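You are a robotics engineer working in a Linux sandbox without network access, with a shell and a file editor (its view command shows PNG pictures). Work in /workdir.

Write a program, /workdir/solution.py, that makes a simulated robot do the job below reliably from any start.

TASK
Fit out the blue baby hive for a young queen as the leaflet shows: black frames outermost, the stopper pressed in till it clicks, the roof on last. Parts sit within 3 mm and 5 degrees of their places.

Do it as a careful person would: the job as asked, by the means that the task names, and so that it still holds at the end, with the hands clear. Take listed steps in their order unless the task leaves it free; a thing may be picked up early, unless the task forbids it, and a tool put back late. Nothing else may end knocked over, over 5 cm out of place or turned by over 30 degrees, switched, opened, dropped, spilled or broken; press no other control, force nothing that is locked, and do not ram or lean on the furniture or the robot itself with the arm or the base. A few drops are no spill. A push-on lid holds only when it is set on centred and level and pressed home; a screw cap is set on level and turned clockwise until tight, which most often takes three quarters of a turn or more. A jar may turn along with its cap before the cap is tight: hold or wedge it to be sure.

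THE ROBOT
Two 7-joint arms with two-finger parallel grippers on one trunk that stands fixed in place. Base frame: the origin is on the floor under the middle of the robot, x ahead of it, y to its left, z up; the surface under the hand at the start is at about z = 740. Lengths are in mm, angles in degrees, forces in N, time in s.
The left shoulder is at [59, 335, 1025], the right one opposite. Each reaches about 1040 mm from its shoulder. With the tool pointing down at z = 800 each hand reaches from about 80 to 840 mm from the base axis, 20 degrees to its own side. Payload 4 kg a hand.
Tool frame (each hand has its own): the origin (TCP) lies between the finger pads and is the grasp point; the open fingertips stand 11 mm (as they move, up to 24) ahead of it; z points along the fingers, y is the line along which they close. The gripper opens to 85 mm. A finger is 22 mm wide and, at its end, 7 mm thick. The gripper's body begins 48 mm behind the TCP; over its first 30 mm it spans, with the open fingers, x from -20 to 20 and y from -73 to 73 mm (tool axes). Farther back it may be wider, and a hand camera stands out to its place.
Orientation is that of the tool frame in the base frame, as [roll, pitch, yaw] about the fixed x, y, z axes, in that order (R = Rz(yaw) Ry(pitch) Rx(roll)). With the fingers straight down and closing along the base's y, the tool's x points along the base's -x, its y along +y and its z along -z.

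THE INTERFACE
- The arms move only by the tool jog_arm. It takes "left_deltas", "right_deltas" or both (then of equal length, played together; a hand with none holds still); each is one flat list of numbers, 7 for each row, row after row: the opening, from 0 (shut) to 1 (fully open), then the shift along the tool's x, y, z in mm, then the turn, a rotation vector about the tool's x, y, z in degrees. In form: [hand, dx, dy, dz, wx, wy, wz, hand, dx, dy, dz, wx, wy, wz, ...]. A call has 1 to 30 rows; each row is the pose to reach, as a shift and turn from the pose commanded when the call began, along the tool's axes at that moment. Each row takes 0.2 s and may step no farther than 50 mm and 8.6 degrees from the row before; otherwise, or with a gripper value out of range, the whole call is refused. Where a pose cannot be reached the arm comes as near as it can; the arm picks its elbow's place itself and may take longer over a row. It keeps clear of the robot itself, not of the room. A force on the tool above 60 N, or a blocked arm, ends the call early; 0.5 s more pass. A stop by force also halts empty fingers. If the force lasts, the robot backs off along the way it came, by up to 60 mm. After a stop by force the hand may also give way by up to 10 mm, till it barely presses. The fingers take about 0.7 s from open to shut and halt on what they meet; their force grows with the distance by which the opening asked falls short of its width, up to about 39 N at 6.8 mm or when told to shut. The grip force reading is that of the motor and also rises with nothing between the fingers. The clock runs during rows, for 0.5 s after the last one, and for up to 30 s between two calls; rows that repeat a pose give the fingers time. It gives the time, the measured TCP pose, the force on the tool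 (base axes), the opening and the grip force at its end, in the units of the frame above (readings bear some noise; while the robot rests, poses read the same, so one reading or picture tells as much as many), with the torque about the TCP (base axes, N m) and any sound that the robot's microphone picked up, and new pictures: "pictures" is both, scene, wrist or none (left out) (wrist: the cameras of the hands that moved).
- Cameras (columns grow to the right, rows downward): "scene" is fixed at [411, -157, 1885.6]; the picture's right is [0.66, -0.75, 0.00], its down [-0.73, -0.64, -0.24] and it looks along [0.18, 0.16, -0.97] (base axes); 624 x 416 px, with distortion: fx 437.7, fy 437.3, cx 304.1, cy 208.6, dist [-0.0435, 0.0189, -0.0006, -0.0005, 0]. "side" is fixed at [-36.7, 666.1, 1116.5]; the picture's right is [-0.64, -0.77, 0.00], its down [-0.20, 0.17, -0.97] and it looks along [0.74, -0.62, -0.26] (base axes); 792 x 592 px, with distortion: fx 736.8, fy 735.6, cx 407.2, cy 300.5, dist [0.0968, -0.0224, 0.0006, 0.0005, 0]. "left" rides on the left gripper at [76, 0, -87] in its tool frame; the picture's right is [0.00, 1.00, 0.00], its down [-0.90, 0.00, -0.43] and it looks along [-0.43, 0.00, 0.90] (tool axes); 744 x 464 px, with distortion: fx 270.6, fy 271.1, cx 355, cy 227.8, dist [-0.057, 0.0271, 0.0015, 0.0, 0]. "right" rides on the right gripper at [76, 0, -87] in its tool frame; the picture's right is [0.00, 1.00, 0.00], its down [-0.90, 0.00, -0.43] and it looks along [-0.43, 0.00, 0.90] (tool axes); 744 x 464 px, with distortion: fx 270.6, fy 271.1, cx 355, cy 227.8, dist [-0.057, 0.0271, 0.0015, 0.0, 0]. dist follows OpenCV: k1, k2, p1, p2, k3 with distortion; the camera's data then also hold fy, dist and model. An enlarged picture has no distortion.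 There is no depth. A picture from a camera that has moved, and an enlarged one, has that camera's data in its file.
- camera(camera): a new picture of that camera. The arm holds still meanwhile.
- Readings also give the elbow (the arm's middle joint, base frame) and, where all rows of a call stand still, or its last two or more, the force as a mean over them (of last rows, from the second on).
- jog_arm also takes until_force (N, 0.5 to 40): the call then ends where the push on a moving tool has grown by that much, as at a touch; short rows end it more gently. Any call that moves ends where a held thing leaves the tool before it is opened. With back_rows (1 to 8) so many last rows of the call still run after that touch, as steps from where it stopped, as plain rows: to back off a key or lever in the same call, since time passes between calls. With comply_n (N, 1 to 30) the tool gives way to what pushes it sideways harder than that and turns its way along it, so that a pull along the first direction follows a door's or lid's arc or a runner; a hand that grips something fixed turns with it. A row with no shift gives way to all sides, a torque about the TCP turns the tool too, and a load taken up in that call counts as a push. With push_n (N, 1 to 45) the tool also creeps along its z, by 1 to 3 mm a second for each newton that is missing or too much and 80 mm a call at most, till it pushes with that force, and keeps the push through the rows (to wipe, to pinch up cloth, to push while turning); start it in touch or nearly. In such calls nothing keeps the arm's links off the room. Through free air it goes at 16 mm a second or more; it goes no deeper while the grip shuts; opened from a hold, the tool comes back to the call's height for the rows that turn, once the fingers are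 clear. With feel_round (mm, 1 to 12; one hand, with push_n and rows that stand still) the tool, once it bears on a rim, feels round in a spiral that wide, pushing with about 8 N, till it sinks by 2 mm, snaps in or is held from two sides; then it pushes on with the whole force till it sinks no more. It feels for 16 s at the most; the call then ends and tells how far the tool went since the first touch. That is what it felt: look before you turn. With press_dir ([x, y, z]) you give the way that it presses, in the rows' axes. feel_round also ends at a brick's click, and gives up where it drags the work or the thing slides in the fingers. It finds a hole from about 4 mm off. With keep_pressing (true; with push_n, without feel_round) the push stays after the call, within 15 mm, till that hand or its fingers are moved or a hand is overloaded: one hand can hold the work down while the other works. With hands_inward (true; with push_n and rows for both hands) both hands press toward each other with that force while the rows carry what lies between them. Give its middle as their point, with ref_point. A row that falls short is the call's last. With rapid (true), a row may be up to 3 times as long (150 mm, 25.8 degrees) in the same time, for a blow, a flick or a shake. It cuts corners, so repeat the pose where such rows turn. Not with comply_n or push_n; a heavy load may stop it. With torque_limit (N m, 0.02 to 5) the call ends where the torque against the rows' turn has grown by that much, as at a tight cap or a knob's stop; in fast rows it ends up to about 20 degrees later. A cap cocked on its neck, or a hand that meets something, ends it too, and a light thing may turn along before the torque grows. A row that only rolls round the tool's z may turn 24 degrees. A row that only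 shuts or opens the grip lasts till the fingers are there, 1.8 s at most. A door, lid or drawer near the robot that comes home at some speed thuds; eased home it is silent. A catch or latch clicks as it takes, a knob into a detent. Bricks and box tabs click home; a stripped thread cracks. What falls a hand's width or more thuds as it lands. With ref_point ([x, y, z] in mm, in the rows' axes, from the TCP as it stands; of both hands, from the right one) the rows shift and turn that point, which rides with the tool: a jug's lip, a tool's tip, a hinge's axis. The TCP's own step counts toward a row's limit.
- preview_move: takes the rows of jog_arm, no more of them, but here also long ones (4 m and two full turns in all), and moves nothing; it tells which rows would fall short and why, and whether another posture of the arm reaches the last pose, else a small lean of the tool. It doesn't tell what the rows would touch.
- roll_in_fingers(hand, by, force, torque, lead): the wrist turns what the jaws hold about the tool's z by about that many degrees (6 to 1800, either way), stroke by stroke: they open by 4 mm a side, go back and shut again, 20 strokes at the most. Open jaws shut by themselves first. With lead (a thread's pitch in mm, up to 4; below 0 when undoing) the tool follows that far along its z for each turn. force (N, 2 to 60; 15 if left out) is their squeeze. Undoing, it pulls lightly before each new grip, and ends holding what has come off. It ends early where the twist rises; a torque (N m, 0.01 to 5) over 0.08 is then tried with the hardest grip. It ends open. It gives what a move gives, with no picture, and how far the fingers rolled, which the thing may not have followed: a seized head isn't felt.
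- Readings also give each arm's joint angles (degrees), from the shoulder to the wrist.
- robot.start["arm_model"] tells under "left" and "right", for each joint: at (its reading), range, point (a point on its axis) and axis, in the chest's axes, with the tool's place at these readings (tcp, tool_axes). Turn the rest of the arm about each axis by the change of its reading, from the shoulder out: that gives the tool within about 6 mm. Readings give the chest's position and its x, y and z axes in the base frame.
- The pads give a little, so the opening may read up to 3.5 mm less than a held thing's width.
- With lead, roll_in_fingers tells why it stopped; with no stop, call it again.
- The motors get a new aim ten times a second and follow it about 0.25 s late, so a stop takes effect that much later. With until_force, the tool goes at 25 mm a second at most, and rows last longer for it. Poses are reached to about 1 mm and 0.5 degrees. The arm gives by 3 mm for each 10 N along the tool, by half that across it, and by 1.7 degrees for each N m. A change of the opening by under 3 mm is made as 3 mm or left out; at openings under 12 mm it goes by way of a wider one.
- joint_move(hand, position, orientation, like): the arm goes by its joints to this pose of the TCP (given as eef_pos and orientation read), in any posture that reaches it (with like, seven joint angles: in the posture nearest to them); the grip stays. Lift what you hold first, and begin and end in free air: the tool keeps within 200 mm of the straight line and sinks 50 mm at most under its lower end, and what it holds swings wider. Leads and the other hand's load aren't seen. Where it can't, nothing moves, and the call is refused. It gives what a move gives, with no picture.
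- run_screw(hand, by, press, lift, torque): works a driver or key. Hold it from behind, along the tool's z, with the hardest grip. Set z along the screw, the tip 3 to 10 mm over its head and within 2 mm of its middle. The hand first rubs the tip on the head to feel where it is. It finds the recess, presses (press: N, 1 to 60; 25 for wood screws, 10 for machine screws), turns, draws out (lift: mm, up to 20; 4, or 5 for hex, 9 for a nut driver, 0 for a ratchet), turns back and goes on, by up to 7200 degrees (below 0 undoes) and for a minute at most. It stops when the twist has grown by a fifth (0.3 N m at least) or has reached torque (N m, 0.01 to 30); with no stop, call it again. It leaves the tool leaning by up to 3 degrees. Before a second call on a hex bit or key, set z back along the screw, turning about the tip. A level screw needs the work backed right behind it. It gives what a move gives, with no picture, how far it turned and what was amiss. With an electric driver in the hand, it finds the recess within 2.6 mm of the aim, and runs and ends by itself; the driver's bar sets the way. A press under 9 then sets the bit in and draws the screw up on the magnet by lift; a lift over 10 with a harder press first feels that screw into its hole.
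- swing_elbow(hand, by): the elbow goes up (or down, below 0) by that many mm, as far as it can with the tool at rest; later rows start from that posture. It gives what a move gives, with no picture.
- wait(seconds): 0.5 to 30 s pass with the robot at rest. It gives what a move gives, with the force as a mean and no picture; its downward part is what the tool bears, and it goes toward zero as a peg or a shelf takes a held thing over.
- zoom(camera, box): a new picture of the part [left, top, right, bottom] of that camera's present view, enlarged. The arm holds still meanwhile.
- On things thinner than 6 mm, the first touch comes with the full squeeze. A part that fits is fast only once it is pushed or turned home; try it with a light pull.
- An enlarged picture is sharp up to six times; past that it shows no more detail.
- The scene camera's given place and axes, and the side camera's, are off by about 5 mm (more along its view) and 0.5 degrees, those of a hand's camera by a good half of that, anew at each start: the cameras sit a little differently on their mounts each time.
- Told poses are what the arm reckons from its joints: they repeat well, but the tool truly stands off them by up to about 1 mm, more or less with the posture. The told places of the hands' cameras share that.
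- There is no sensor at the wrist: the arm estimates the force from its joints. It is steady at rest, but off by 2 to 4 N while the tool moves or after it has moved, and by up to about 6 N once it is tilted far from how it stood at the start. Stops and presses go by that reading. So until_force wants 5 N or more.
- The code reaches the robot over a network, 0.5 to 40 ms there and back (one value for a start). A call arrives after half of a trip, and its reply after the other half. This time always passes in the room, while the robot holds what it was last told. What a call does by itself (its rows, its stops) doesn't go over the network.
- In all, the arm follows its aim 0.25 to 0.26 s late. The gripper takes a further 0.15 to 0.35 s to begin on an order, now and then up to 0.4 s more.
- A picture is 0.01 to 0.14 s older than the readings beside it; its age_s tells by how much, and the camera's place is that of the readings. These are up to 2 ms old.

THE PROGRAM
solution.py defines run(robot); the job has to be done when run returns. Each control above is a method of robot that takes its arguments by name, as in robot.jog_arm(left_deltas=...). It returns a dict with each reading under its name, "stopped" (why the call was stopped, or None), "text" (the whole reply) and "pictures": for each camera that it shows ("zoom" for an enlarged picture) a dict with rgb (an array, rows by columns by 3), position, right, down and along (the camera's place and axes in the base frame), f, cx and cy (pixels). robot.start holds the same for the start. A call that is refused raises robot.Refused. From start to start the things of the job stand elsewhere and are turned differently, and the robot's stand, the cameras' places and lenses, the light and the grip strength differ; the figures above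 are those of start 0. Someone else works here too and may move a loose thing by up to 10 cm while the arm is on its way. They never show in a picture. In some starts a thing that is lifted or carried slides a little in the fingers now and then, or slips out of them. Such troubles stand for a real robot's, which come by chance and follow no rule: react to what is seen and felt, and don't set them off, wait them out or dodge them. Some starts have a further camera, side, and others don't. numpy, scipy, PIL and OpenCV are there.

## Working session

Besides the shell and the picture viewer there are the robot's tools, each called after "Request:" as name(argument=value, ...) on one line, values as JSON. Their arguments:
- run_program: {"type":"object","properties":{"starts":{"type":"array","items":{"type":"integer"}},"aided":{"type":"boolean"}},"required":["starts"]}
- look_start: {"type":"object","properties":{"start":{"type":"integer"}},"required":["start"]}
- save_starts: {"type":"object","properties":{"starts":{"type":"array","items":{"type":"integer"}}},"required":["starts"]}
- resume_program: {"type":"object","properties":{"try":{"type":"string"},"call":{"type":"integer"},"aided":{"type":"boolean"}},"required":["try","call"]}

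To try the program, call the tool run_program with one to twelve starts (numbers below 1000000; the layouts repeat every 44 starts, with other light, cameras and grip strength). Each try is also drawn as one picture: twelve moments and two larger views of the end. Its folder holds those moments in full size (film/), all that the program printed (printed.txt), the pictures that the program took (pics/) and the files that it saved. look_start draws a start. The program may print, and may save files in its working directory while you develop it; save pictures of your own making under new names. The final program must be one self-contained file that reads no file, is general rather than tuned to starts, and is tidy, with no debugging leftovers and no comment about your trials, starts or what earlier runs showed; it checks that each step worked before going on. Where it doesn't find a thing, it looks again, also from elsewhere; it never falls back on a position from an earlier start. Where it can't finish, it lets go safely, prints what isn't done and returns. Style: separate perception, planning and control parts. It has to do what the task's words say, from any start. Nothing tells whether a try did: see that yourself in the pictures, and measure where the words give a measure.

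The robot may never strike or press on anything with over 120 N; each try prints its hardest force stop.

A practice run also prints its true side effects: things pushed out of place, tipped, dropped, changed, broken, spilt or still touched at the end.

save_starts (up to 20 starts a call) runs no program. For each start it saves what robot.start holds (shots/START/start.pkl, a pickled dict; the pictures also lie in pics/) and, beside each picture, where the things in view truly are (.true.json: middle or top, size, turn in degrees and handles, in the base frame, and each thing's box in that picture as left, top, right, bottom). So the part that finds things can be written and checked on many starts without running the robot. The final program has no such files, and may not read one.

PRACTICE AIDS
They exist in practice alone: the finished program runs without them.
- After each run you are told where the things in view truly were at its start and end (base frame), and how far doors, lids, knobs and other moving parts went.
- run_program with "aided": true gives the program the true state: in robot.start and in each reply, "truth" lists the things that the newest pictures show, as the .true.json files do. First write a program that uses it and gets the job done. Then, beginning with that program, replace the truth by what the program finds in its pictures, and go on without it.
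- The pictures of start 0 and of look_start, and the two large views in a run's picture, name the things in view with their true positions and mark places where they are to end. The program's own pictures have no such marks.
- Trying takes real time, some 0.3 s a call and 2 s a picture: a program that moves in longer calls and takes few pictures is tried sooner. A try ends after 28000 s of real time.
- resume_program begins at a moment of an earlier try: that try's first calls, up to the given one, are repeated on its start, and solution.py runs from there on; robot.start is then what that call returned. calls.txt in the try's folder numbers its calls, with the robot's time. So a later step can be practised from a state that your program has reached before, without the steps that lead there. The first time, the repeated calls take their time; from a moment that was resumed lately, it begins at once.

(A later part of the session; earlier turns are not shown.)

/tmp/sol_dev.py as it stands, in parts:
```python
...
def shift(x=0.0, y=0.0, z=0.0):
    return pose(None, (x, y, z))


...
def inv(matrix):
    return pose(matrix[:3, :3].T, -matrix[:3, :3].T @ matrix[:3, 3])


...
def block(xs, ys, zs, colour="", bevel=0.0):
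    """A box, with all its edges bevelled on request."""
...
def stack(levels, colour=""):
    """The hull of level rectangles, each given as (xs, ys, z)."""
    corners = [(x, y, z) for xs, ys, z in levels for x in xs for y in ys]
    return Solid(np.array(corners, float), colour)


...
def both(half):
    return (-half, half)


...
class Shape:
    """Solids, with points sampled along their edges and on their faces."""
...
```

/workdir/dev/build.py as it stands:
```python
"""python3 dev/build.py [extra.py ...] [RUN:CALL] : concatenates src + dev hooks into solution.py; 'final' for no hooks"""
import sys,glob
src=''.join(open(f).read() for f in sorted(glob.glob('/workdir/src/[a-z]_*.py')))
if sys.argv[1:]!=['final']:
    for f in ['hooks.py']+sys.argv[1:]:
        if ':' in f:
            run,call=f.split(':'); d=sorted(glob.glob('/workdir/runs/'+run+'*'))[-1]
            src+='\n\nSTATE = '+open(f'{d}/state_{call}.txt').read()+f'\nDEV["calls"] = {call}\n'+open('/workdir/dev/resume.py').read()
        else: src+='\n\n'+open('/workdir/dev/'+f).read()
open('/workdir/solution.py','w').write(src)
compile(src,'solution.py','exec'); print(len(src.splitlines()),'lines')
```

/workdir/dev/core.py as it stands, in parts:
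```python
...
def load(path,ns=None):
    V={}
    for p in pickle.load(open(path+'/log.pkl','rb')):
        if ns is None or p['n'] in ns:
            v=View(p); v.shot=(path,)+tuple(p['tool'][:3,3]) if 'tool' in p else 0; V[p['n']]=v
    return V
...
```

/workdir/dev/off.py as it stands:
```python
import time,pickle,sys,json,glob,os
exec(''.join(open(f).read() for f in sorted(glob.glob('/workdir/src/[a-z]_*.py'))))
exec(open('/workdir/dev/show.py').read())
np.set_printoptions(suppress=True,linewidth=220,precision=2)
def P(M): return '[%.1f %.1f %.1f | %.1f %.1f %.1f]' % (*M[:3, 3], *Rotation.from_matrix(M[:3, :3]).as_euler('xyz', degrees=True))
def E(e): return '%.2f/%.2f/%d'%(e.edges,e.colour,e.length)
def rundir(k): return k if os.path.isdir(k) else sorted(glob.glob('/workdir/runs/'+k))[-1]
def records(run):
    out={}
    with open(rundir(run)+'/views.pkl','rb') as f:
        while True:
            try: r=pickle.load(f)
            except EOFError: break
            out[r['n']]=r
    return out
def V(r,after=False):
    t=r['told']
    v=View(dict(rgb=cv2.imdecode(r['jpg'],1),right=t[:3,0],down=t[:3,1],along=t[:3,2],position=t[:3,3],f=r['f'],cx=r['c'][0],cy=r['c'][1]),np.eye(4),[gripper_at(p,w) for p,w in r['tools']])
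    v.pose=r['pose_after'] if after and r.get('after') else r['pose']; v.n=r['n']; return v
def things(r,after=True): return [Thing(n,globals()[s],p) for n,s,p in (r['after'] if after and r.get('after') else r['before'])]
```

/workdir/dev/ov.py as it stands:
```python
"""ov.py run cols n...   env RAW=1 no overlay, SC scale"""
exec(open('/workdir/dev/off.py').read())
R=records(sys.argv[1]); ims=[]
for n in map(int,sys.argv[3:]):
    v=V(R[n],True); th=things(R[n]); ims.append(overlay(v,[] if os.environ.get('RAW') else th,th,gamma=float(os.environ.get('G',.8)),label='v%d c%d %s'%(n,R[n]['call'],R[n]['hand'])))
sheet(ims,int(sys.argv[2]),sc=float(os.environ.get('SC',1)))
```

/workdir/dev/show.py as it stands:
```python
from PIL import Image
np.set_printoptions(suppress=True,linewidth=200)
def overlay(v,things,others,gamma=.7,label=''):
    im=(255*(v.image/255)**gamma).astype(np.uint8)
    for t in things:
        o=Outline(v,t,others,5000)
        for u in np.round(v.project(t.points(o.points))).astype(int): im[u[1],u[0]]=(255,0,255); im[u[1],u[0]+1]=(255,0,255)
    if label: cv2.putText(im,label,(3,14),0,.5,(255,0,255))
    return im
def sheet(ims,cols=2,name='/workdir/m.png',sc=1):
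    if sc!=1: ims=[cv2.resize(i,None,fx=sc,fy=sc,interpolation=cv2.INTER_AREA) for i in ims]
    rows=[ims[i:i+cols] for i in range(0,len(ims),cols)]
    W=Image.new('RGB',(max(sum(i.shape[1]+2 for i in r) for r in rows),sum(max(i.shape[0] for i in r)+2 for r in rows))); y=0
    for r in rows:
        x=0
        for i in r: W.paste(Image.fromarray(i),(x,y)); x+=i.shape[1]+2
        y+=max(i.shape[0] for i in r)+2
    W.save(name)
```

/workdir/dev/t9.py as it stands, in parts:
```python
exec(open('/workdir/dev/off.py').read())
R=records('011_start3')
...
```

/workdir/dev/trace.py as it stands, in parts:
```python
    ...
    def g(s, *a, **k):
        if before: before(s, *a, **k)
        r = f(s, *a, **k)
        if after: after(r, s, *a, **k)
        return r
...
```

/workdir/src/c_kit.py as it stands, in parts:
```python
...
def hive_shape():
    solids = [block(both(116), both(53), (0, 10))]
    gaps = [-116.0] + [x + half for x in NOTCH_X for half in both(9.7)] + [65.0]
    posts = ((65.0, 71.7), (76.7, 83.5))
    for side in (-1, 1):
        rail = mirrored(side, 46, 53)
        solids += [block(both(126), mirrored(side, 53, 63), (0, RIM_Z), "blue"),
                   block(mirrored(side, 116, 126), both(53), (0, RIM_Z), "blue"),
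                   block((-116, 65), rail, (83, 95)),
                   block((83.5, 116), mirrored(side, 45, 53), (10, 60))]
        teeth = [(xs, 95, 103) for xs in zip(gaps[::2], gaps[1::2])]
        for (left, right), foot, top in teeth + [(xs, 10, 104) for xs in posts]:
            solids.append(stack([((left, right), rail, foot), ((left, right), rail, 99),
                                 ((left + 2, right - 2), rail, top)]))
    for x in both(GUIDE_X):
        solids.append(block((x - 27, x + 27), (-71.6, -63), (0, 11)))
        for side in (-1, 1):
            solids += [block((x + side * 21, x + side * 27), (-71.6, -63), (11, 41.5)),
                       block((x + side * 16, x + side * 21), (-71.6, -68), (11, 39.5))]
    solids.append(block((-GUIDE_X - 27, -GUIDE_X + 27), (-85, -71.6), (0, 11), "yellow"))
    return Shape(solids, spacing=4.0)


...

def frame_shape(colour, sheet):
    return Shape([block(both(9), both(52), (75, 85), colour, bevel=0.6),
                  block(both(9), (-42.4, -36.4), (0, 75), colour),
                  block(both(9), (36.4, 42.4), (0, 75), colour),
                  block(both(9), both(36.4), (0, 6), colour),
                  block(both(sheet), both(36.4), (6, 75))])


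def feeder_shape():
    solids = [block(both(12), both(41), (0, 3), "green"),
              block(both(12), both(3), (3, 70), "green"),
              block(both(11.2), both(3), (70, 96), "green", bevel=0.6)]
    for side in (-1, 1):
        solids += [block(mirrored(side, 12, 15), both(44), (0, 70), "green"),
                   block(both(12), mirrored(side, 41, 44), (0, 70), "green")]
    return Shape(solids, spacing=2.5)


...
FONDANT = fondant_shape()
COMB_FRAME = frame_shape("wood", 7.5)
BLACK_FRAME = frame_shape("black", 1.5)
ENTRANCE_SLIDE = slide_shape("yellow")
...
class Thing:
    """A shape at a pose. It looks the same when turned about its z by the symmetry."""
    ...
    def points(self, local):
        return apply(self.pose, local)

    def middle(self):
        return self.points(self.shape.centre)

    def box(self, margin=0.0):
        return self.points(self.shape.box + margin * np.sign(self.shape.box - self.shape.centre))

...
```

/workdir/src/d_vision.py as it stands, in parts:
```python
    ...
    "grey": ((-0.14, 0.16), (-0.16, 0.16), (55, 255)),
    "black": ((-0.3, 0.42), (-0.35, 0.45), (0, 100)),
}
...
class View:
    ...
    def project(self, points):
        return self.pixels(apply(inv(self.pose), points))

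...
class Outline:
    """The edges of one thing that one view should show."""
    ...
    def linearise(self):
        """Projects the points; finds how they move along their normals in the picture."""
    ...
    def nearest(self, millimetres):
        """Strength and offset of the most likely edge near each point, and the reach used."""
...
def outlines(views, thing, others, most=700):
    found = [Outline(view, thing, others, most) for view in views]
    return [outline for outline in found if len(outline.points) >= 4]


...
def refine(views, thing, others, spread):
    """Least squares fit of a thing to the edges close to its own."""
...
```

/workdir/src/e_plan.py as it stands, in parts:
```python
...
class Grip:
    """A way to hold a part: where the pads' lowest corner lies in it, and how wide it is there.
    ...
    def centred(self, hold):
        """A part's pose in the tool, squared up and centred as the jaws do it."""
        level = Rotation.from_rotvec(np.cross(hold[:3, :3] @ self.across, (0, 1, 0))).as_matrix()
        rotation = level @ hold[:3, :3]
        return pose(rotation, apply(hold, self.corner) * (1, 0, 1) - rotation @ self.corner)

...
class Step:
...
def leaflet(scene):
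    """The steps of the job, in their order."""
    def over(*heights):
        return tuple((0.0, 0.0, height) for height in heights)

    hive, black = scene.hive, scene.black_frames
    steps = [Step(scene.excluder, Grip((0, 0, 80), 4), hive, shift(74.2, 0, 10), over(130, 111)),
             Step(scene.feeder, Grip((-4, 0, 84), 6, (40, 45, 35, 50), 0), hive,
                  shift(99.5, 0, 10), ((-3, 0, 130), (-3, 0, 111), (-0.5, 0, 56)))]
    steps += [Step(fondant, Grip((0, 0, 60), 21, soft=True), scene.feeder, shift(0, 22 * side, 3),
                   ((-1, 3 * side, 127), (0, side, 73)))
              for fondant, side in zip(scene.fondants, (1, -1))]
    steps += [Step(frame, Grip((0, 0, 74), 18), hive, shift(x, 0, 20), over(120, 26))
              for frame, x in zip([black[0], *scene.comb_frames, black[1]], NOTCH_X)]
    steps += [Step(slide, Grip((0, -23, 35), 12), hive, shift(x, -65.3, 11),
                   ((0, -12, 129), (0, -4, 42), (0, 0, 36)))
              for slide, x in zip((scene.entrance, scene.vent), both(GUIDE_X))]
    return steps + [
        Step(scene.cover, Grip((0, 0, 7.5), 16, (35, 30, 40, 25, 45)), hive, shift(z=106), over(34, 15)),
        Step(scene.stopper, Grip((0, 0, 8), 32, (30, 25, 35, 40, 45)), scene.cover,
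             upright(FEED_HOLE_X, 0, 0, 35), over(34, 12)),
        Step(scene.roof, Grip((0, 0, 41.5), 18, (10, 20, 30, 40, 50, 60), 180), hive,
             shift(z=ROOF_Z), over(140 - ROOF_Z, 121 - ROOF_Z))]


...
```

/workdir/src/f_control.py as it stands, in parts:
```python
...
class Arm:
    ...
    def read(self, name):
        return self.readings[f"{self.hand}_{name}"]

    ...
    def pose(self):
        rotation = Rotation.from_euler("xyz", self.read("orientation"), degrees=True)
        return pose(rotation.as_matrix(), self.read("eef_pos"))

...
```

```bash
cd /workdir; grep -n -A42 'c25[0-4]' runs/015_start1/log.txt | grep -v 'track hive' | cut -c1-220 | head -60; for s in 3 4; do grep -v '^   \.' runs/015_start$s/log.txt | grep -v 'track' | grep -A30 '== black' | cut -c1-160| head -24; done
```

```text
312:c251 v82 track comb frame True ['0.85/0.98/387', '0.56/0.83/1020'] 
313:c251 v82   sense comb frame [ 2.12  0.22 25.95  0.38 -0.91  0.16] bias [ 1.14  0.26  1.67 -0.18 -0.1  -0.13] hold [-0.9 -5.9 98.8 | 179.0 -38.5 90.8]
314:   .c252 jog_a l t421 [685.6, 46.1, 885.6] w 18.0 30.4 F [0.9, 1.3, 1.5] q [4, 51, -48, 91, 90, 46, -89] {'until_force': 6.0}  
317:c254 v84 track comb frame True ['0.85/0.98/396', '0.57/0.82/1023'] 
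318:c254 v84   sense comb frame [ 0.65  0.12 25.73  0.2  -0.32  0.18] bias [ 1.05  0.25  1.6  -0.19 -0.09 -0.16] hold [-0.6 -5.7 99.1 | 179.3 -38.2 90.6]
319-   .c255 jog_a l t423 [686.0, 46.0, 862.5] w 18.0 30.8 F [-0.9, 2.0, 6.0] q [5, 54, -47, 92, 95, 46, -94] {'until_force': 6.0}  
320-   .c256 jog_a l t424 [686.1, 46.1, 863.0] w 18.0 30.8 F [2.0, 0.5, 1.1] q [4, 54, -47, 91, 94, 46, -92]   
321-   .c257 jog_a l t425 [685.8, 46.0, 868.9] w 18.0 31.0 F [0.2, 1.5, -0.5] q [4, 53, -47, 91, 92, 46, -91] {'until_force': 6.0}  
324-c259 v86 track comb frame True ['0.88/1.00/369', '0.55/0.88/879'] 
325-c259 v86   sense comb frame [ 0.05  0.21  8.86  0.09 -0.02  0.24] bias [ 0.97  0.2   1.73 -0.21 -0.06 -0.15] hold [-0.4 -5.8 99.1 | 179.4 -38.1 90.4]
326-   .c260 jog_a l t427 [686.3, 46.1, 862.2] w 18.0 31.3 F [0.3, 3.0, 4.0] q [5, 54, -46, 92, 95, 46, -93] {'until_force': 6.0}  
327-   .c261 jog_a l t428 [685.1, 45.9, 863.0] w 18.0 31.0 F [1.3, 0.0, -1.5] q [4, 53, -47, 91, 93, 45, -92]   
328-   .c262 jog_a l t429 [685.6, 45.6, 868.1] w 18.0 30.8 F [0.6, 1.8, -0.5] q [4, 53, -47, 91, 92, 46, -91] {'until_force': 6.0}  
331-c264 v88 track comb frame True ['0.87/1.00/381', '0.52/0.87/876'] 
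332-c264 v88   sense comb frame [-0.71 -0.29  8.35 -0.36  0.91 -0.09] bias [ 1.2   0.46  1.61 -0.18 -0.06 -0.14] hold [-1.0 -6.5 98.8 | 178.2 -38.6 91.1]
333-   .c265 jog_a l t430 [685.1, 46.1, 867.8] w 18.0 30.5 F [1.3, 0.4, -1.4] q [4, 53, -47, 92, 94, 45, -92] {'until_force': 6.0}  
336-c267 v90 track comb frame True ['0.87/1.00/384', '0.52/0.87/876'] 
337-c267 v90   sense comb frame [ 0.18 -0.01  8.24  0.03  0.12 -0.15] bias [ 1.2   0.02  1.66 -0.24 -0.06 -0.14] hold [-0.9 -6.4 98.6 | 178.4 -38.5 91.0]
338-   .c268 jog_a l t432 [686.0, 45.9, 862.1] w 18.0 31.2 F [0.8, 0.1, 1.3] q [4, 53, -46, 92, 95, 44, -94] {'until_force': 6.0} stopped in row 3 (left hand): the force on the tool changed by as much as was asked; the c
339-   .c269 jog_a l t433 [685.6, 46.3, 866.3] w 18.0 30.3 F [0.9, 0.8, -1.7] q [4, 53, -47, 92, 94, 44, -93]   
340-   .c270 jog_a l t434 [685.5, 47.2, 868.7] w 18.0 30.8 F [1.0, -0.2, 0.2] q [4, 53, -47, 92, 93, 44, -92] {'until_force': 6.0}  
343-c272 v92 track comb frame True ['0.88/1.00/381', '0.53/0.88/876'] 
344-c272 v92   sense comb frame [-0.06  0.12  8.83  0.09 -0.42 -0.11] bias [ 1.09  0.46  1.71 -0.21 -0.06 -0.14] hold [-0.9 -6.5 98.9 | 178.8 -38.3 90.6]
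345-   .c273 jog_a l t436 [685.2, 46.3, 862.3] w 18.0 30.7 F [1.8, 2.8, 1.8] q [4, 53, -46, 92, 94, 44, -94] {'until_force': 6.0} stopped in row 3 (left hand): the force on the tool changed by as much as was asked; the c
346-   .c274 jog_a l t437 [684.6, 46.8, 866.3] w 18.0 30.9 F [2.1, 1.9, -0.3] q [4, 53, -47, 92, 94, 44, -93]   
347-   .c275 jog_a l t438 [684.6, 46.6, 868.3] w 18.0 30.7 F [2.7, 1.7, -0.1] q [4, 53, -47, 91, 92, 45, -91] {'until_force': 6.0}  
350-c277 v94 track comb frame True ['0.87/1.00/360', '0.52/0.87/840'] 
351-c277 v94   sense comb frame [ 0.07 -1.18  8.6  -0.26 -0.2  -0.06] bias [ 1.06  0.02  1.84 -0.24 -0.07 -0.16] hold [-0.6 -6.2 98.6 | 178.8 -38.2 90.7]
352-   .c278 jog_a l t440 [685.5, 46.3, 862.3] w 18.0 31.1 F [1.6, 1.9, 4.5] q [4, 53, -46, 92, 94, 44, -93] {'until_force': 6.0}  
353-   .c279 jog_a l t440 [684.6, 45.9, 862.8] w 18.0 30.9 F [2.0, 1.5, -0.6] q [4, 53, -46, 91, 92, 44, -92]   
354-   .c280 jog_a l t441 [684.6, 46.0, 868.5] w 18.0 31.0 F [0.8, 0.6, -0.8] q [4, 53, -47, 91, 92, 44, -91] {'until_force': 6.0}  
357-c282 v96 track comb frame True ['0.89/1.00/384', '0.60/0.85/849'] 
358-c282 v96   sense comb frame [ 1.24 -0.32  9.05  0.28 -0.56 -0.11] bias [ 1.19  0.11  1.53 -0.22 -0.05 -0.15] hold [-0.7 -6.0 98.7 | 179.2 -37.7 90.4]
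359-   .c283 jog_a l t443 [685.5, 46.5, 868.2] w 18.0 30.5 F [1.6, 0.5, 0.2] q [4, 53, -47, 91, 91, 45, -90] {'until_force': 6.0}  
c191 v65 ====== black frame
c194 v66 confirm black frame True [758.4 337.1 760.1 | -0.2 0.7 -88.6] 0.63/0.97/855
c197 v67 confirm black frame True [759.5 337.7 758.7 | 0.5 0.6 -88.8] 0.86/0.77/516
c205 v69   sense black frame [ -1.64  -0.01 120.31   0.18   1.1    0.26] bias [-0.99 -0.51  1.26 -0.05 -0.13 -0.04] hold [-0.5 -6.7 99.6 | 178.7 -40.1 90.8]
c209 v71   sense black frame [-0.47 -0.58 25.44 -0.19  0.05  0.19] bias [-0.78 -0.61  1.59 -0.14 -0.14 -0.03] hold [-0.7 -7.0 99.9 | 178.8 -40.3 90.7]
c218 v74 inspect black frame True drop 16.0 [-0.72  1.02  1.77  0.14  0.03 -0.04]
c218 v74 ====== comb frame
c221 v75 confirm comb frame True [757.9 387.2 760.4 | 0.3 1.1 -89.0] 0.80/1.00/891
c224 v76 confirm comb frame True [756.9 387.6 759.0 | -0.8 0.7 -88.8] 0.99/1.00/516
c232 v78   sense comb frame [ -1.63   1.95 120.08   1.54   1.18   0.03] bias [-0.97 -0.66  1.55 -0.09 -0.13 -0.02] hold [-0.5 -5.8 99.7 | 178.6 -38.7 91.0]
c236 v80   sense comb frame [-0.28  0.04 26.69 -0.06 -0.25  0.15] bias [-0.9  -0.5   1.4  -0.09 -0.14 -0.04] hold [-0.5 -6.3 99.7 | 179.1 -38.9 90.7]
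c241 v82   sense comb frame [-0.56 -0.63  8.85 -0.35  0.58  0.11] bias [-0.85 -0.32  1.62 -0.11 -0.16 -0.02] hold [-0.7 -6.7 99.5 | 178.1 -39.1 91.2]
c246 v84   sense comb frame [-0.31 -0.39  8.12 -0.36  0.29  0.11] bias [-1.04 -0.5   1.34 -0.14 -0.18 -0.03] hold [-0.7 -6.6 99.9 | 177.9 -39.3 91.3]
c251 v86   sense comb frame [ 1.4   0.11  8.5   0.43 -0.76  0.2 ] bias [-0.83 -0.94  1.51 -0.25 -0.24 -0.1 ] hold [-0.9 -6.2 99.7 | 178.7 -39.2 90.9]
c254 v88   sense comb frame [-0.23  0.31  7.84 -0.06  0.37  0.15] bias [-0.72 -0.51  1.47 -0.2  -0.2  -0.04] hold [-1.1 -6.4 99.8 | 177.8 -39.1 91.3]
c259 v90   sense comb frame [ 0.31 -0.09  8.71 -0.2  -0.    0.19] bias [-0.88 -0.57  1.28 -0.21 -0.2  -0.05] hold [-0.9 -6.7 99.9 | 177.7 -39.1 91.4]
c264 v92   sense comb frame [ 1.42  0.02  8.48  0.07 -1.04  0.17] bias [-0.88 -0.63  1.32 -0.25 -0.19 -0.07] hold [-0.5 -6.6 99.6 | 178.9 -38.9 90.7]
c267 v94   sense comb frame [-1.6   0.36  8.18  0.32  0.98  0.24] bias [-0.8  -0.56  1.33 -0.21 -0.19 -0.06] hold [-0.9 -6.4 99.8 | 177.8 -38.7 91.3]
c270 v96   sense comb frame [-0.11 -0.87  8.17 -0.56  0.11  0.19] bias [-0.75 -0.72  1.26 -0.22 -0.19 -0.06] hold [-1.0 -6.4 99.8 | 177.6 -39.0 91.5]
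c275 v98   sense comb frame [-0.29  0.23  8.38 -0.03  0.1   0.24] bias [-1.   -0.77  1.28 -0.18 -0.18 -0.05] hold [-0.9 -6.3 99.7 | 177.6 -38.9 91.4]
c280 v100   sense comb frame [ 0.05  0.59  8.15  0.02 -0.12  0.24] bias [-0.92 -1.28  0.99 -0.22 -0.18 -0.08] hold [-0.9 -5.6 100.1 | 177.8 -38.9 91.4]
c285 v102   sense comb frame [-0.51  0.53  7.7   0.39  0.24  0.25] bias [-1.04 -0.8   1.3  -0.19 -0.18 -0.07] hold [-0.9 -6.1 99.6 | 177.4 -38.5 91.5]
Traceback (most recent call last):
  File "solution.py", line 1609, in dev_run
c209 v71 ====== black frame
c212 v72 confirm black frame True [756.8 335.7 759.6 | 0.2 0.6 -88.9] 0.64/0.94/831
c215 v73 confirm black frame True [756.7 336.0 758.8 | 0.0 0.6 -88.5] 0.81/1.00/516
c223 v75   sense black frame [ -2.3    1.24 119.35   0.58   1.36  -0.23] bias [-0.1   0.46  0.34 -0.02 -0.17 -0.26] hold [0.2 -7.3 99.3 | 178.3 -39.5 91.5]
c227 v77   sense black frame [ 0.2  -0.82 25.25 -0.42 -0.49 -0.72] bias [-0.12  0.54  0.3  -0.02 -0.13 -0.21] hold [1.1 -7.4 99.8 | 179.1 -39.7 91.3]
c230 v79   sense black frame [ 1.47 -0.08 26.46  0.1  -0.78 -0.1 ] bias [-0.21  0.51  0.25 -0.03 -0.11 -0.19] hold [1.0 -7.3 99.6 | 179.9 -39.8 90.6]
c233 v81   sense black frame [-1.17  0.29 25.1   0.2   0.93 -0.09] bias [ 0.08  0.45  0.62 -0.02 -0.1  -0.18] hold [0.4 -7.3 99.4 | 178.8 -39.6 91.3]
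c236 v83   sense black frame [ 1.14 -0.44 26.51  0.05 -0.61  0.01] bias [ 0.06  0.55  0.62 -0.03 -0.11 -0.2 ] hold [0.7 -7.4 99.1 | 179.8 -39.5 90.7]
c246 v86 inspect black frame True drop 17.0 [-0.35 -0.04  1.57  0.53  0.16 -0.37]
c246 v86 ====== comb frame
c249 v87 confirm comb frame True [756.1 385.4 760.8 | 0.6 0.8 -89.1] 0.66/1.00/867
c252 v88 confirm comb frame True [755.9 385.8 759.0 | 0.1 0.4 -88.8] 0.84/1.00/516
c260 v90   sense comb frame [ -2.31   0.44 118.8    0.61   1.64   0.21] bias [-0.34  0.56  0.47 -0.06 -0.06 -0.18] hold [0.2 -6.6 99.4 | 177.7 -39.5 91.4]
c264 v92   sense comb frame [ 0.2   0.56 25.53  0.83 -0.15 -0.24] bias [-0.21  0.81  0.46 -0.   -0.13 -0.18] hold [-0.0 -6.1 99.7 | 177.9 -38.7 91.3]
c267 v94   sense comb frame [-0.09  0.15 26.26  0.38  0.02  0.21] bias [-0.12  0.86  0.38 -0.   -0.08 -0.18] hold [0.1 -6.1 99.5 | 177.8 -38.4 91.1]
c272 v96   sense comb frame [ 0.66 -0.14  9.59  0.06 -0.26 -0.17] bias [-0.2   0.87  0.42 -0.01 -0.09 -0.15] hold [0.4 -6.3 99.2 | 178.3 -38.4 90.8]
c277 v98   sense comb frame [ 0.97 -0.64  9.09 -0.23 -0.51 -0.13] bias [-0.04  0.9   0.76  0.   -0.11 -0.15] hold [0.2 -6.2 98.5 | 178.9 -38.7 90.5]
c282 v100   sense comb frame [-0.3   0.95  8.92  0.63  0.3  -0.1 ] bias [-0.16  0.72  0.48 -0.06 -0.03 -0.15] hold [0.2 -6.1 99.5 | 178.4 -38.4 90.8]
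c287 v102   sense comb frame [-0.14  0.92  8.75  0.62  0.1  -0.08] bias [-0.14  0.7   0.64 -0.11  0.   -0.14] hold [0.1 -6.0 99.1 | 178.1 -38.0 91.1]
c292 v104   sense comb frame [ 0.5   0.24  7.95  0.46  0.07 -0.05] bias [-0.14  0.54  0.46 -0.08 -0.05 -0.16] hold [0.3 -5.6 99.6 | 177.8 -37.5 91.2]
c297 v106   sense comb frame [ 1.14  0.43  8.51  0.28 -0.49  0.06] bias [-0.17  0.8   0.56 -0.06 -0.06 -0.16] hold [0.3 -5.3 99.7 | 178.3 -37.2 90.9]
c300 v108   sense comb frame [-0.29  0.11  8.53 -0.09  0.71  0.09] bias [ 0.03  0.53  0.45 -0.15 -0.12 -0.2 ] hold [0.0 -5.3 99.8 | 177.6 -37.2 91.2]
c305 v110   sense comb frame [-0.04  0.97  9.48  0.34 -0.49 -0.23] bias [-0.22  0.52  0.5  -0.11 -0.07 -0.16] hold [0.2 -5.1 99.4 | 177.9 -36.9 91.1]
c308 v112   sense comb frame [ 0.02  0.34  9.25  0.06 -0.21 -0.35] bias [ 0.02  0.66  0.62 -0.09 -0.09 -0.15] hold [0.2 -5.1 99.1 | 178.4 -36.7 90.9]
```

```bash
cd /workdir; SC=0.8 python3 dev/ov.py 015_start1 2 85 86 83 84
```

```text
(no output)
```

View /workdir/m.png

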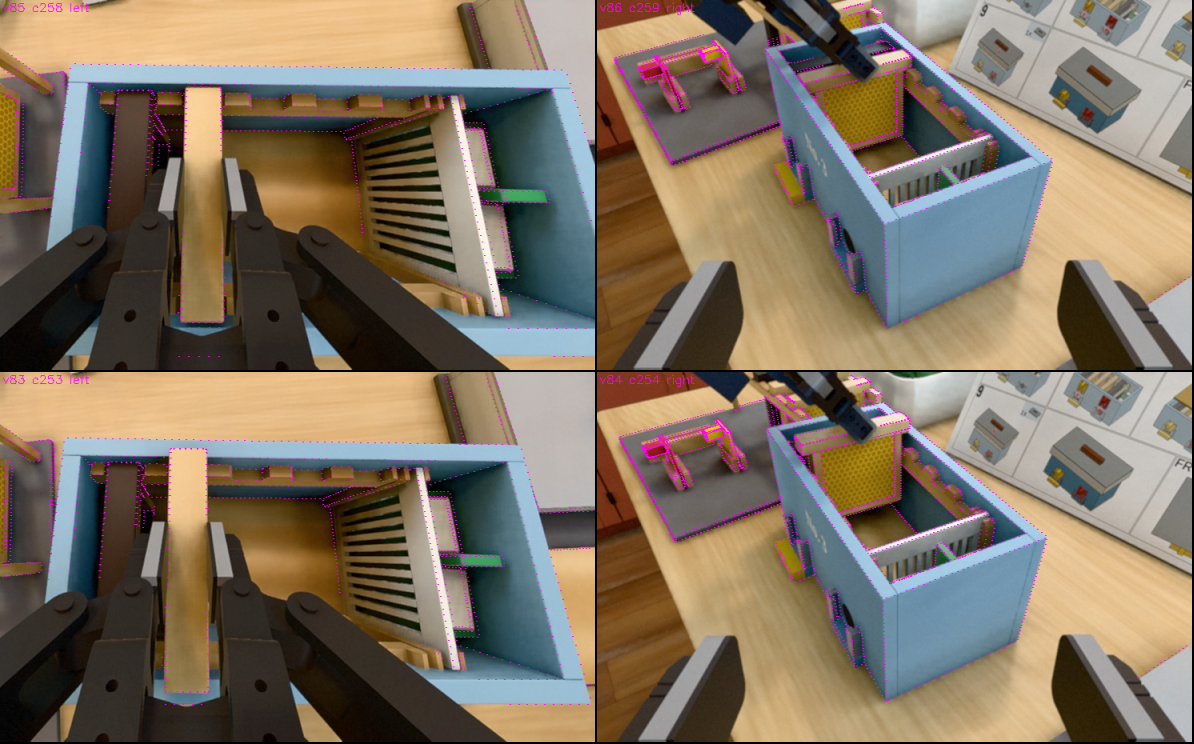

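```bash
cd /workdir; cat > dev/crop.py <<'EOF'
"""crop.py run name scale n... : crops round the named thing, raw and overlaid side by side"""
exec(open('/workdir/dev/off.py').read())
R=records(sys.argv[1]); name=sys.argv[2]; W=int(sys.argv[3]); ims=[]
for n in map(int,sys.argv[4:]):
    v=V(R[n],True); th=things(R[n])
    cands=[t for t in th if name in t.name]
    t=min(cands,key=lambda t:np.linalg.norm(v.project(t.middle())-v.size/2)-0.0*t.pose[2,3])
    if os.environ.get('HIGH'): t=max(cands,key=lambda t:t.pose[2,3])
    px=v.project(t.box(float(os.environ.get('M',6)))); lo=np.clip(px.min(0),0,v.size).astype(int); hi=np.clip(px.max(0),0,v.size).astype(int)
    k=W/max(hi-lo)
    im=(255*(v.image/255)**float(os.environ.get('G',.8))).astype(np.uint8)[lo[1]:hi[1],lo[0]:hi[0]]
    im=cv2.resize(im,None,fx=k,fy=k,interpolation=cv2.INTER_CUBIC); raw=im.copy()
    for u in ([t] if not os.environ.get('ALL') else th):
        o=Outline(v,u,th,5000)
        for p in (v.project(u.points(o.points))-lo+0.5)*k-0.5: cv2.circle(im,tuple(np.round(p).astype(int)),1,(255,0,255),-1)
    cv2.putText(im,'v%d'%n,(3,14),0,.5,(255,0,255))
    ims+=[raw,im] if not os.environ.get('NORAW') else [im]
sheet(ims,int(os.environ.get('COLS',2)))
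EOF
HIGH=1 python3 dev/crop.py 015_start1 'comb frame' 560 80 82
```

```text
(no output)
```

View /workdir/m.png

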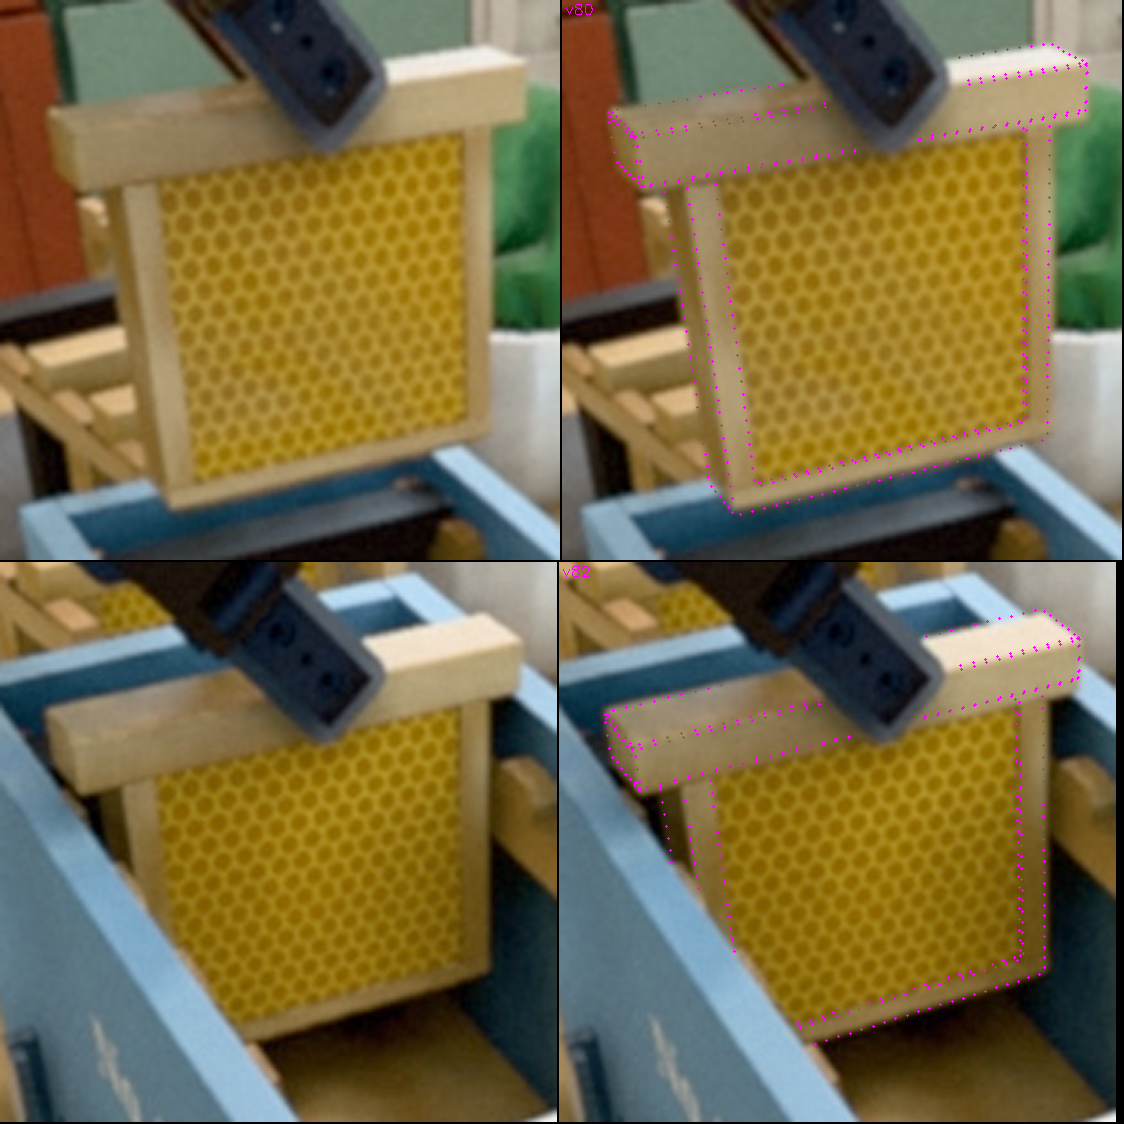

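```bash
cd /workdir; python3 - <<'EOF'
import json,glob
seen=set()
for f in sorted(glob.glob('shots/0/pics/*.true.json')):
    d=json.load(open(f))
    d=d if isinstance(d,list) else d.get('things',d)
    for t in d:
        if t['name'] not in seen:
            seen.add(t['name']); print({k:v for k,v in t.items() if k!='box'})
EOF
cat > dev/pfit.py <<'EOF'
"""parametric shape fit on logged views"""
exec(open('/workdir/dev/off.py').read())
def groups(run, name, pairs, high=True):
    R=records(run); out=[]
    for ns in pairs:
        vs=[V(R[n],True) for n in ns]; th=things(R[ns[-1]])
        c=[t for t in th if name in t.name]
        t=max(c,key=lambda t:t.pose[2,3]) if high else min(c,key=lambda t:np.linalg.norm(vs[-1].project(t.middle())-vs[-1].size/2))
        out.append((vs,t,[o for o in th if o is not t]))
    return out
def score(G,shape):
    s=0
    for vs,t,o in G:
        u=Thing(t.name,shape,t.pose.copy())
        refine(vs,u,o,(2,2,2,2,2,2))
        for part in outlines(vs,u,o):
            part.linearise(); st,off,_=part.nearest(1.2)
            s+=part.weights@(st*np.exp(-(off/max(.7,0.35*part.scale))**2))/part.weights.sum()
    return s/sum(len(g[0]) for g in G)
def descend(G,make,p,steps=(0.8,0.4,0.2)):
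    p=dict(p); best=score(G,make(**p)); print(best,p)
    for st in steps:
        for k in p:
            for sg in (1,-1):
                moved=False
                while True:
                    q=dict(p); q[k]=round(q[k]+sg*st,2); s=score(G,make(**q))
                    if s>best+1e-4: best,p,moved=s,q,True
                    else: break
                if moved: break
        print(best,p,flush=True)
    return p
EOF
cat > dev/p1.py <<'EOF'
exec(open('/workdir/dev/pfit.py').read())
def mk(colour):
    def make(hx,sx,outer,inner,foot,bar,under,top,sheet,half):
        return Shape([block(both(hx), both(half), (under, top), colour),
                  block(both(sx), (-outer, -inner), (foot, under), colour),
                  block(both(sx), (inner, outer), (foot, under), colour),
                  block(both(sx), both(inner), (foot, bar), colour),
                  block(both(sheet), both(inner), (bar, under))])
    return make
G=groups('015_start1','comb frame',[(79,80),(81,82)])+groups('015_start3','comb frame',[(77,78),(79,80)])+groups('015_start4','comb frame',[(89,90),(91,92)])
descend(G,mk('wood'),dict(hx=9,sx=9,outer=42.4,inner=36.4,foot=0,bar=6,under=75,top=85,sheet=7.5,half=52))
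G=groups('015_start3','black frame',[(68,69),(70,71)])+groups('015_start4','black frame',[(74,75),(76,77)])
descend(G,mk('black'),dict(hx=9,sx=9,outer=42.4,inner=36.4,foot=0,bar=6,under=75,top=85,sheet=1.5,half=52))
EOF
time python3 dev/p1.py; HIGH=1 python3 dev/crop.py 015_start4 'black frame' 500 75 77
```

```text
{'name': 'baby hive', 'centre': [741.0, -49.0, 797.0], 'size': [252.0, 148.0, 115.0], 'yaw': -99.0, 'tilt': 0, 'foot_top_z': [740.0, 855.0]}
{'name': 'queen excluder', 'centre': [592.0, 346.0, 796.0], 'size': [4.0, 104.0, 96.0], 'yaw': -86.0, 'tilt': 2, 'foot_top_z': [748.0, 844.0]}
{'name': 'feeder', 'centre': [586.0, 415.0, 796.0], 'size': [30.0, 88.0, 96.0], 'yaw': -86.0, 'tilt': 0, 'foot_top_z': [748.0, 844.0]}
{'name': 'fondant block', 'centre': [643.0, 196.0, 784.0], 'size': [21.0, 35.0, 72.0], 'yaw': -86.0, 'tilt': 0, 'foot_top_z': [748.0, 820.0]}
{'name': 'entrance slide', 'centre': [630.0, 278.0, 774.0], 'size': [40.0, 26.0, 54.0], 'yaw': -86.0, 'tilt': 3, 'foot_top_z': [747.0, 802.0]}
{'name': 'vent slide', 'centre': [560.0, 272.0, 774.0], 'size': [40.0, 26.0, 54.0], 'yaw': -86.0, 'tilt': 3, 'foot_top_z': [747.0, 802.0]}
{'name': 'foundation frame', 'centre': [749.0, 365.0, 800.0], 'size': [18.0, 104.0, 85.0], 'yaw': -86.0, 'tilt': 0, 'foot_top_z': [758.0, 843.0]}
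{'name': 'comb frame', 'centre': [745.0, 415.0, 800.0], 'size': [18.0, 104.0, 85.0], 'yaw': -86.0, 'tilt': 0, 'foot_top_z': [758.0, 843.0]}
{'name': 'inner cover', 'centre': [591.0, -344.0, 759.0], 'size': [230.0, 104.0, 22.0], 'yaw': -85.0, 'tilt': 0, 'foot_top_z': [748.0, 770.0]}
{'name': 'hive roof', 'centre': [751.0, -354.0, 777.0], 'size': [272.0, 146.0, 58.0], 'yaw': -85.0, 'tilt': 0, 'foot_top_z': [748.0, 806.0]}
{'name': 'feed hole stopper', 'centre': [605.0, -494.0, 757.0], 'size': [32.0, 31.0, 18.0], 'yaw': -85.0, 'tilt': 0, 'foot_top_z': [748.0, 766.0]}
{'name': 'comb board', 'centre': [675.0, 309.0, 787.0], 'size': [280.0, 290.0, 94.0], 'yaw': -86.0, 'tilt': 0, 'foot_top_z': [740.0, 834.0]}
0.5609085741006135 {'hx': 9, 'sx': 9, 'outer': 42.4, 'inner': 36.4, 'foot': 0, 'bar': 6, 'under': 75, 'top': 85, 'sheet': 7.5, 'half': 52}
0.6200751504301156 {'hx': 9, 'sx': 7.4, 'outer': 41.6, 'inner': 35.6, 'foot': 0, 'bar': 6, 'under': 74.2, 'top': 85, 'sheet': 8.3, 'half': 52}
0.632869353970704 {'hx': 9, 'sx': 6.6, 'outer': 42.0, 'inner': 35.6, 'foot': 0, 'bar': 6.4, 'under': 74.2, 'top': 85, 'sheet': 7.9, 'half': 52}
0.6418586568808617 {'hx': 9, 'sx': 6.6, 'outer': 42.2, 'inner': 35.4, 'foot': 0, 'bar': 6.4, 'under': 74.0, 'top': 85, 'sheet': 7.9, 'half': 51.8}
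0.5561710095699524 {'hx': 9, 'sx': 9, 'outer': 42.4, 'inner': 36.4, 'foot': 0, 'bar': 6, 'under': 75, 'top': 85, 'sheet': 1.5, 'half': 52}
0.6047603898342654 {'hx': 9, 'sx': 9, 'outer': 43.2, 'inner': 36.4, 'foot': 0.8, 'bar': 6.8, 'under': 74.2, 'top': 84.2, 'sheet': 1.5, 'half': 52}
0.6285362991111708 {'hx': 9, 'sx': 9.4, 'outer': 42.8, 'inner': 36.4, 'foot': 1.2, 'bar': 6.8, 'under': 73.8, 'top': 84.2, 'sheet': 1.1, 'half': 52}
0.6401794347596849 {'hx': 9, 'sx': 9.4, 'outer': 42.8, 'inner': 36.2, 'foot': 1.2, 'bar': 6.8, 'under': 73.8, 'top': 84.2, 'sheet': 1.5, 'half': 51.8}
real	0m14.810s
user	0m14.542s
sys	0m0.110s
```

View /workdir/m.png

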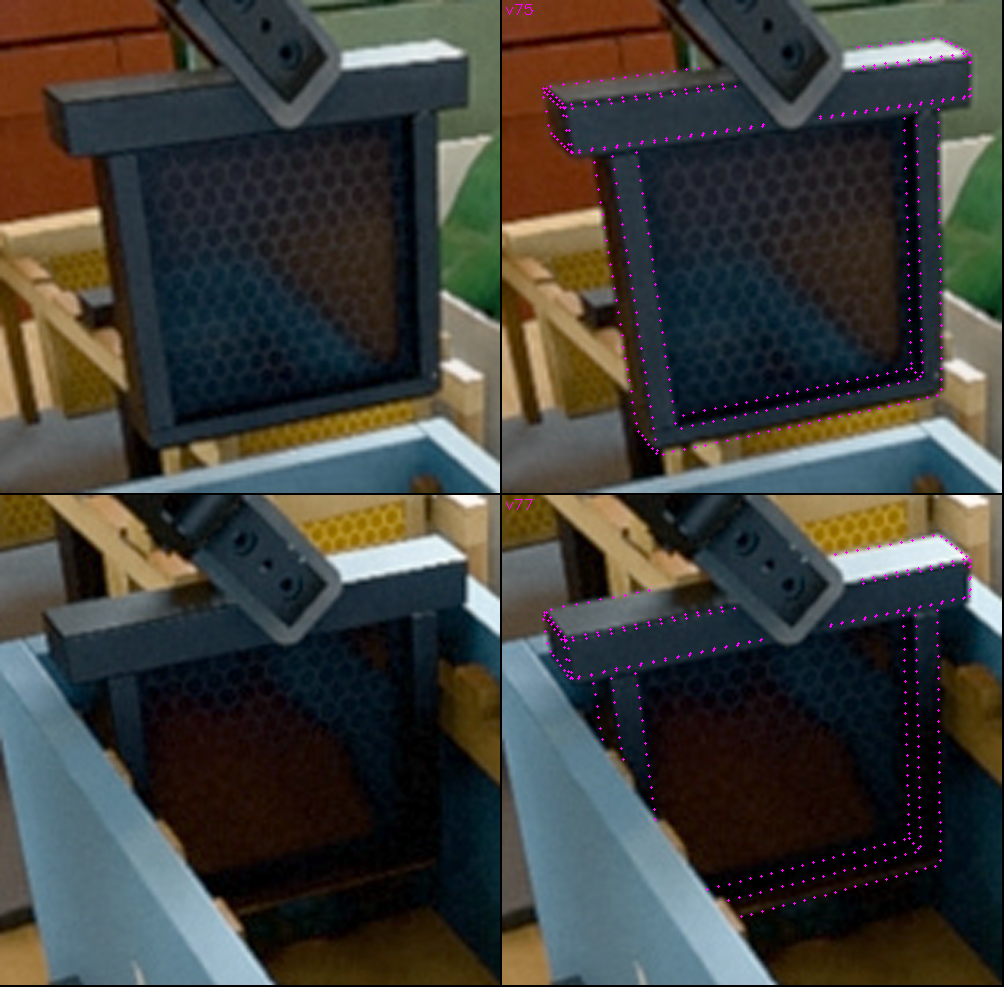

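```bash
cd /workdir; cat > dev/p1.py <<'EOF'
exec(open('/workdir/dev/pfit.py').read())
def mk(colour):
    def make(sx,outer,inner,foot,bar,under,sheet):
        return Shape([block(both(9), both(52), (under, 85), colour),
                  block(both(sx), (-outer, -inner), (foot, under), colour),
                  block(both(sx), (inner, outer), (foot, under), colour),
                  block(both(sx), both(inner), (foot, bar), colour),
                  block(both(sheet), both(inner), (bar, under))])
    return make
def square(G,run,pairs):
    R=records(run)
    for (vs,t,o),ns in zip(G,pairs):
        tool=R[ns[0]]['tools'][0][0]
        t.pose=tool@Grip((0,0,74),18).centred(inv(tool)@t.pose)
    return G
def score(G,shape):
    s=0
    for vs,t,o in G:
        u=Thing(t.name,shape,t.pose.copy())
        refine(vs,u,o,(1,2,2,2,0.05,1)); refine(vs,u,o,(1,2,2,2,0.05,1))
        for part in outlines(vs,u,o):
            part.linearise(); st,off,_=part.nearest(1.2)
            s+=part.weights@(st*np.exp(-(off/max(.7,0.35*part.scale))**2))/part.weights.sum()
    return s/sum(len(g[0]) for g in G)
def g(run,name,pairs): return square(groups(run,name,pairs),run,pairs)
G=g('015_start1','comb frame',[(79,80),(81,82)])+g('015_start3','comb frame',[(77,78),(79,80)])+g('015_start4','comb frame',[(89,90),(91,92)])
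for sx in (6,7,8): descend(G,mk('wood'),dict(sx=sx,outer=43,inner=36,foot=0,bar=6,under=75,sheet=5.5),(0.8,0.4))
G=g('015_start3','black frame',[(68,69),(70,71)])+g('015_start4','black frame',[(74,75),(76,77)])
for sx in (6,7,8): descend(G,mk('black'),dict(sx=sx,outer=43,inner=36,foot=0,bar=6,under=75,sheet=1.5),(0.8,0.4))
EOF
time python3 dev/p1.py
```

```text
0.5162806773948047 {'sx': 6, 'outer': 43, 'inner': 36, 'foot': 0, 'bar': 6, 'under': 75, 'sheet': 5.5}
0.6814023034317945 {'sx': 9.2, 'outer': 43, 'inner': 36, 'foot': 2.4, 'bar': 7.6, 'under': 74.2, 'sheet': 6.3}
0.6814023034317945 {'sx': 9.2, 'outer': 43, 'inner': 36, 'foot': 2.4, 'bar': 7.6, 'under': 74.2, 'sheet': 6.3}
0.5483110326780641 {'sx': 7, 'outer': 43, 'inner': 36, 'foot': 0, 'bar': 6, 'under': 75, 'sheet': 5.5}
0.6840649554491627 {'sx': 9.4, 'outer': 43, 'inner': 36, 'foot': 2.4, 'bar': 7.6, 'under': 74.2, 'sheet': 6.3}
0.6840649554491627 {'sx': 9.4, 'outer': 43, 'inner': 36, 'foot': 2.4, 'bar': 7.6, 'under': 74.2, 'sheet': 6.3}
0.5551659741100974 {'sx': 8, 'outer': 43, 'inner': 36, 'foot': 0, 'bar': 6, 'under': 75, 'sheet': 5.5}
0.6652291724663472 {'sx': 8.8, 'outer': 43, 'inner': 36, 'foot': 2.4, 'bar': 7.6, 'under': 74.2, 'sheet': 6.3}
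0.6814023034317945 {'sx': 9.2, 'outer': 43, 'inner': 36, 'foot': 2.4, 'bar': 7.6, 'under': 74.2, 'sheet': 6.3}
0.4958076887714567 {'sx': 6, 'outer': 43, 'inner': 36, 'foot': 0, 'bar': 6, 'under': 75, 'sheet': 1.5}
0.5603786714888078 {'sx': 7.6, 'outer': 43, 'inner': 36.8, 'foot': 0.8, 'bar': 6.8, 'under': 74.2, 'sheet': 0.7}
0.5767864491738601 {'sx': 8.0, 'outer': 43, 'inner': 36.4, 'foot': 0.8, 'bar': 6.4, 'under': 74.6, 'sheet': 0.3}
0.5164701004084471 {'sx': 7, 'outer': 43, 'inner': 36, 'foot': 0, 'bar': 6, 'under': 75, 'sheet': 1.5}
0.5622661936609666 {'sx': 7.8, 'outer': 43, 'inner': 36, 'foot': 0.8, 'bar': 6.8, 'under': 74.2, 'sheet': 1.5}
0.5880124523959751 {'sx': 8.6, 'outer': 43, 'inner': 36.4, 'foot': 1.2, 'bar': 6.8, 'under': 74.6, 'sheet': 0.3}
0.5199168096606346 {'sx': 8, 'outer': 43, 'inner': 36, 'foot': 0, 'bar': 6, 'under': 75, 'sheet': 1.5}
0.5356016205961618 {'sx': 7.2, 'outer': 43, 'inner': 36.8, 'foot': 0.8, 'bar': 6.8, 'under': 74.2, 'sheet': 0.7}
0.5767864491738601 {'sx': 8.0, 'outer': 43, 'inner': 36.4, 'foot': 0.8, 'bar': 6.4, 'under': 74.6, 'sheet': 0.3}
real	0m32.655s
user	0m32.090s
sys	0m0.088s
```

```bash
cd /workdir; python3 - <<'EOF'
import re
p='src/c_kit.py'; s=open(p).read()
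old=s[s.index('def frame_shape'):s.index('def feeder_shape')]
new='''def frame_shape(colour, sheet):
    foot = [(both(6), both(40), 0), (both(9), both(43), 2.2), (both(9), both(43), 7.5)]
    return Shape([block(both(9), both(52), (74.4, 85), colour),
                  block(both(9), (-43, -36), (7.5, 74.4), colour),
                  block(both(9), (36, 43), (7.5, 74.4), colour),
                  stack(foot, colour),
                  block(both(sheet), both(36), (7.5, 74.4))])


'''
s=s.replace(old,new)
s=s.replace('frame_shape("wood", 7.5)','frame_shape("wood", 6.3)').replace('frame_shape("black", 1.5)','frame_shape("black", 1.0)')
s=s.replace('block((-116, 65), rail, (83, 95))','block((-116, 65), rail, (83, 96.2))').replace('teeth = [(xs, 95, 103)','teeth = [(xs, 96.2, 103)')
open(p,'w').write(s)
p='src/e_plan.py'; s=open(p).read()
s=s.replace('shift(x, 0, 20), over(120, 26)','shift(x, 0, 21.8), over(118, 24)').replace('shift(z=106), over(34, 15)','shift(z=106.8), over(34, 14)')
open(p,'w').write(s)
p='src/d_vision.py'; s=open(p).read()
s=s.replace('"black": ((-0.3, 0.42), (-0.35, 0.45), (0, 100))','"black": ((-0.45, 0.65), (-0.5, 0.55), (0, 100))')
open(p,'w').write(s)
EOF
python3 dev/build.py trace.py 015_start1:233; sed -n '230,236p' runs/015_start1/calls.txt | cut -c1-150
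```

```text
1665 lines
230 387.2 s zoom
231 389.1 s jog_arm
232 389.1 s zoom
233 389.1 s zoom
234 393.7 s jog_arm
235 394.6 s jog_arm
236 394.6 s zoom
```

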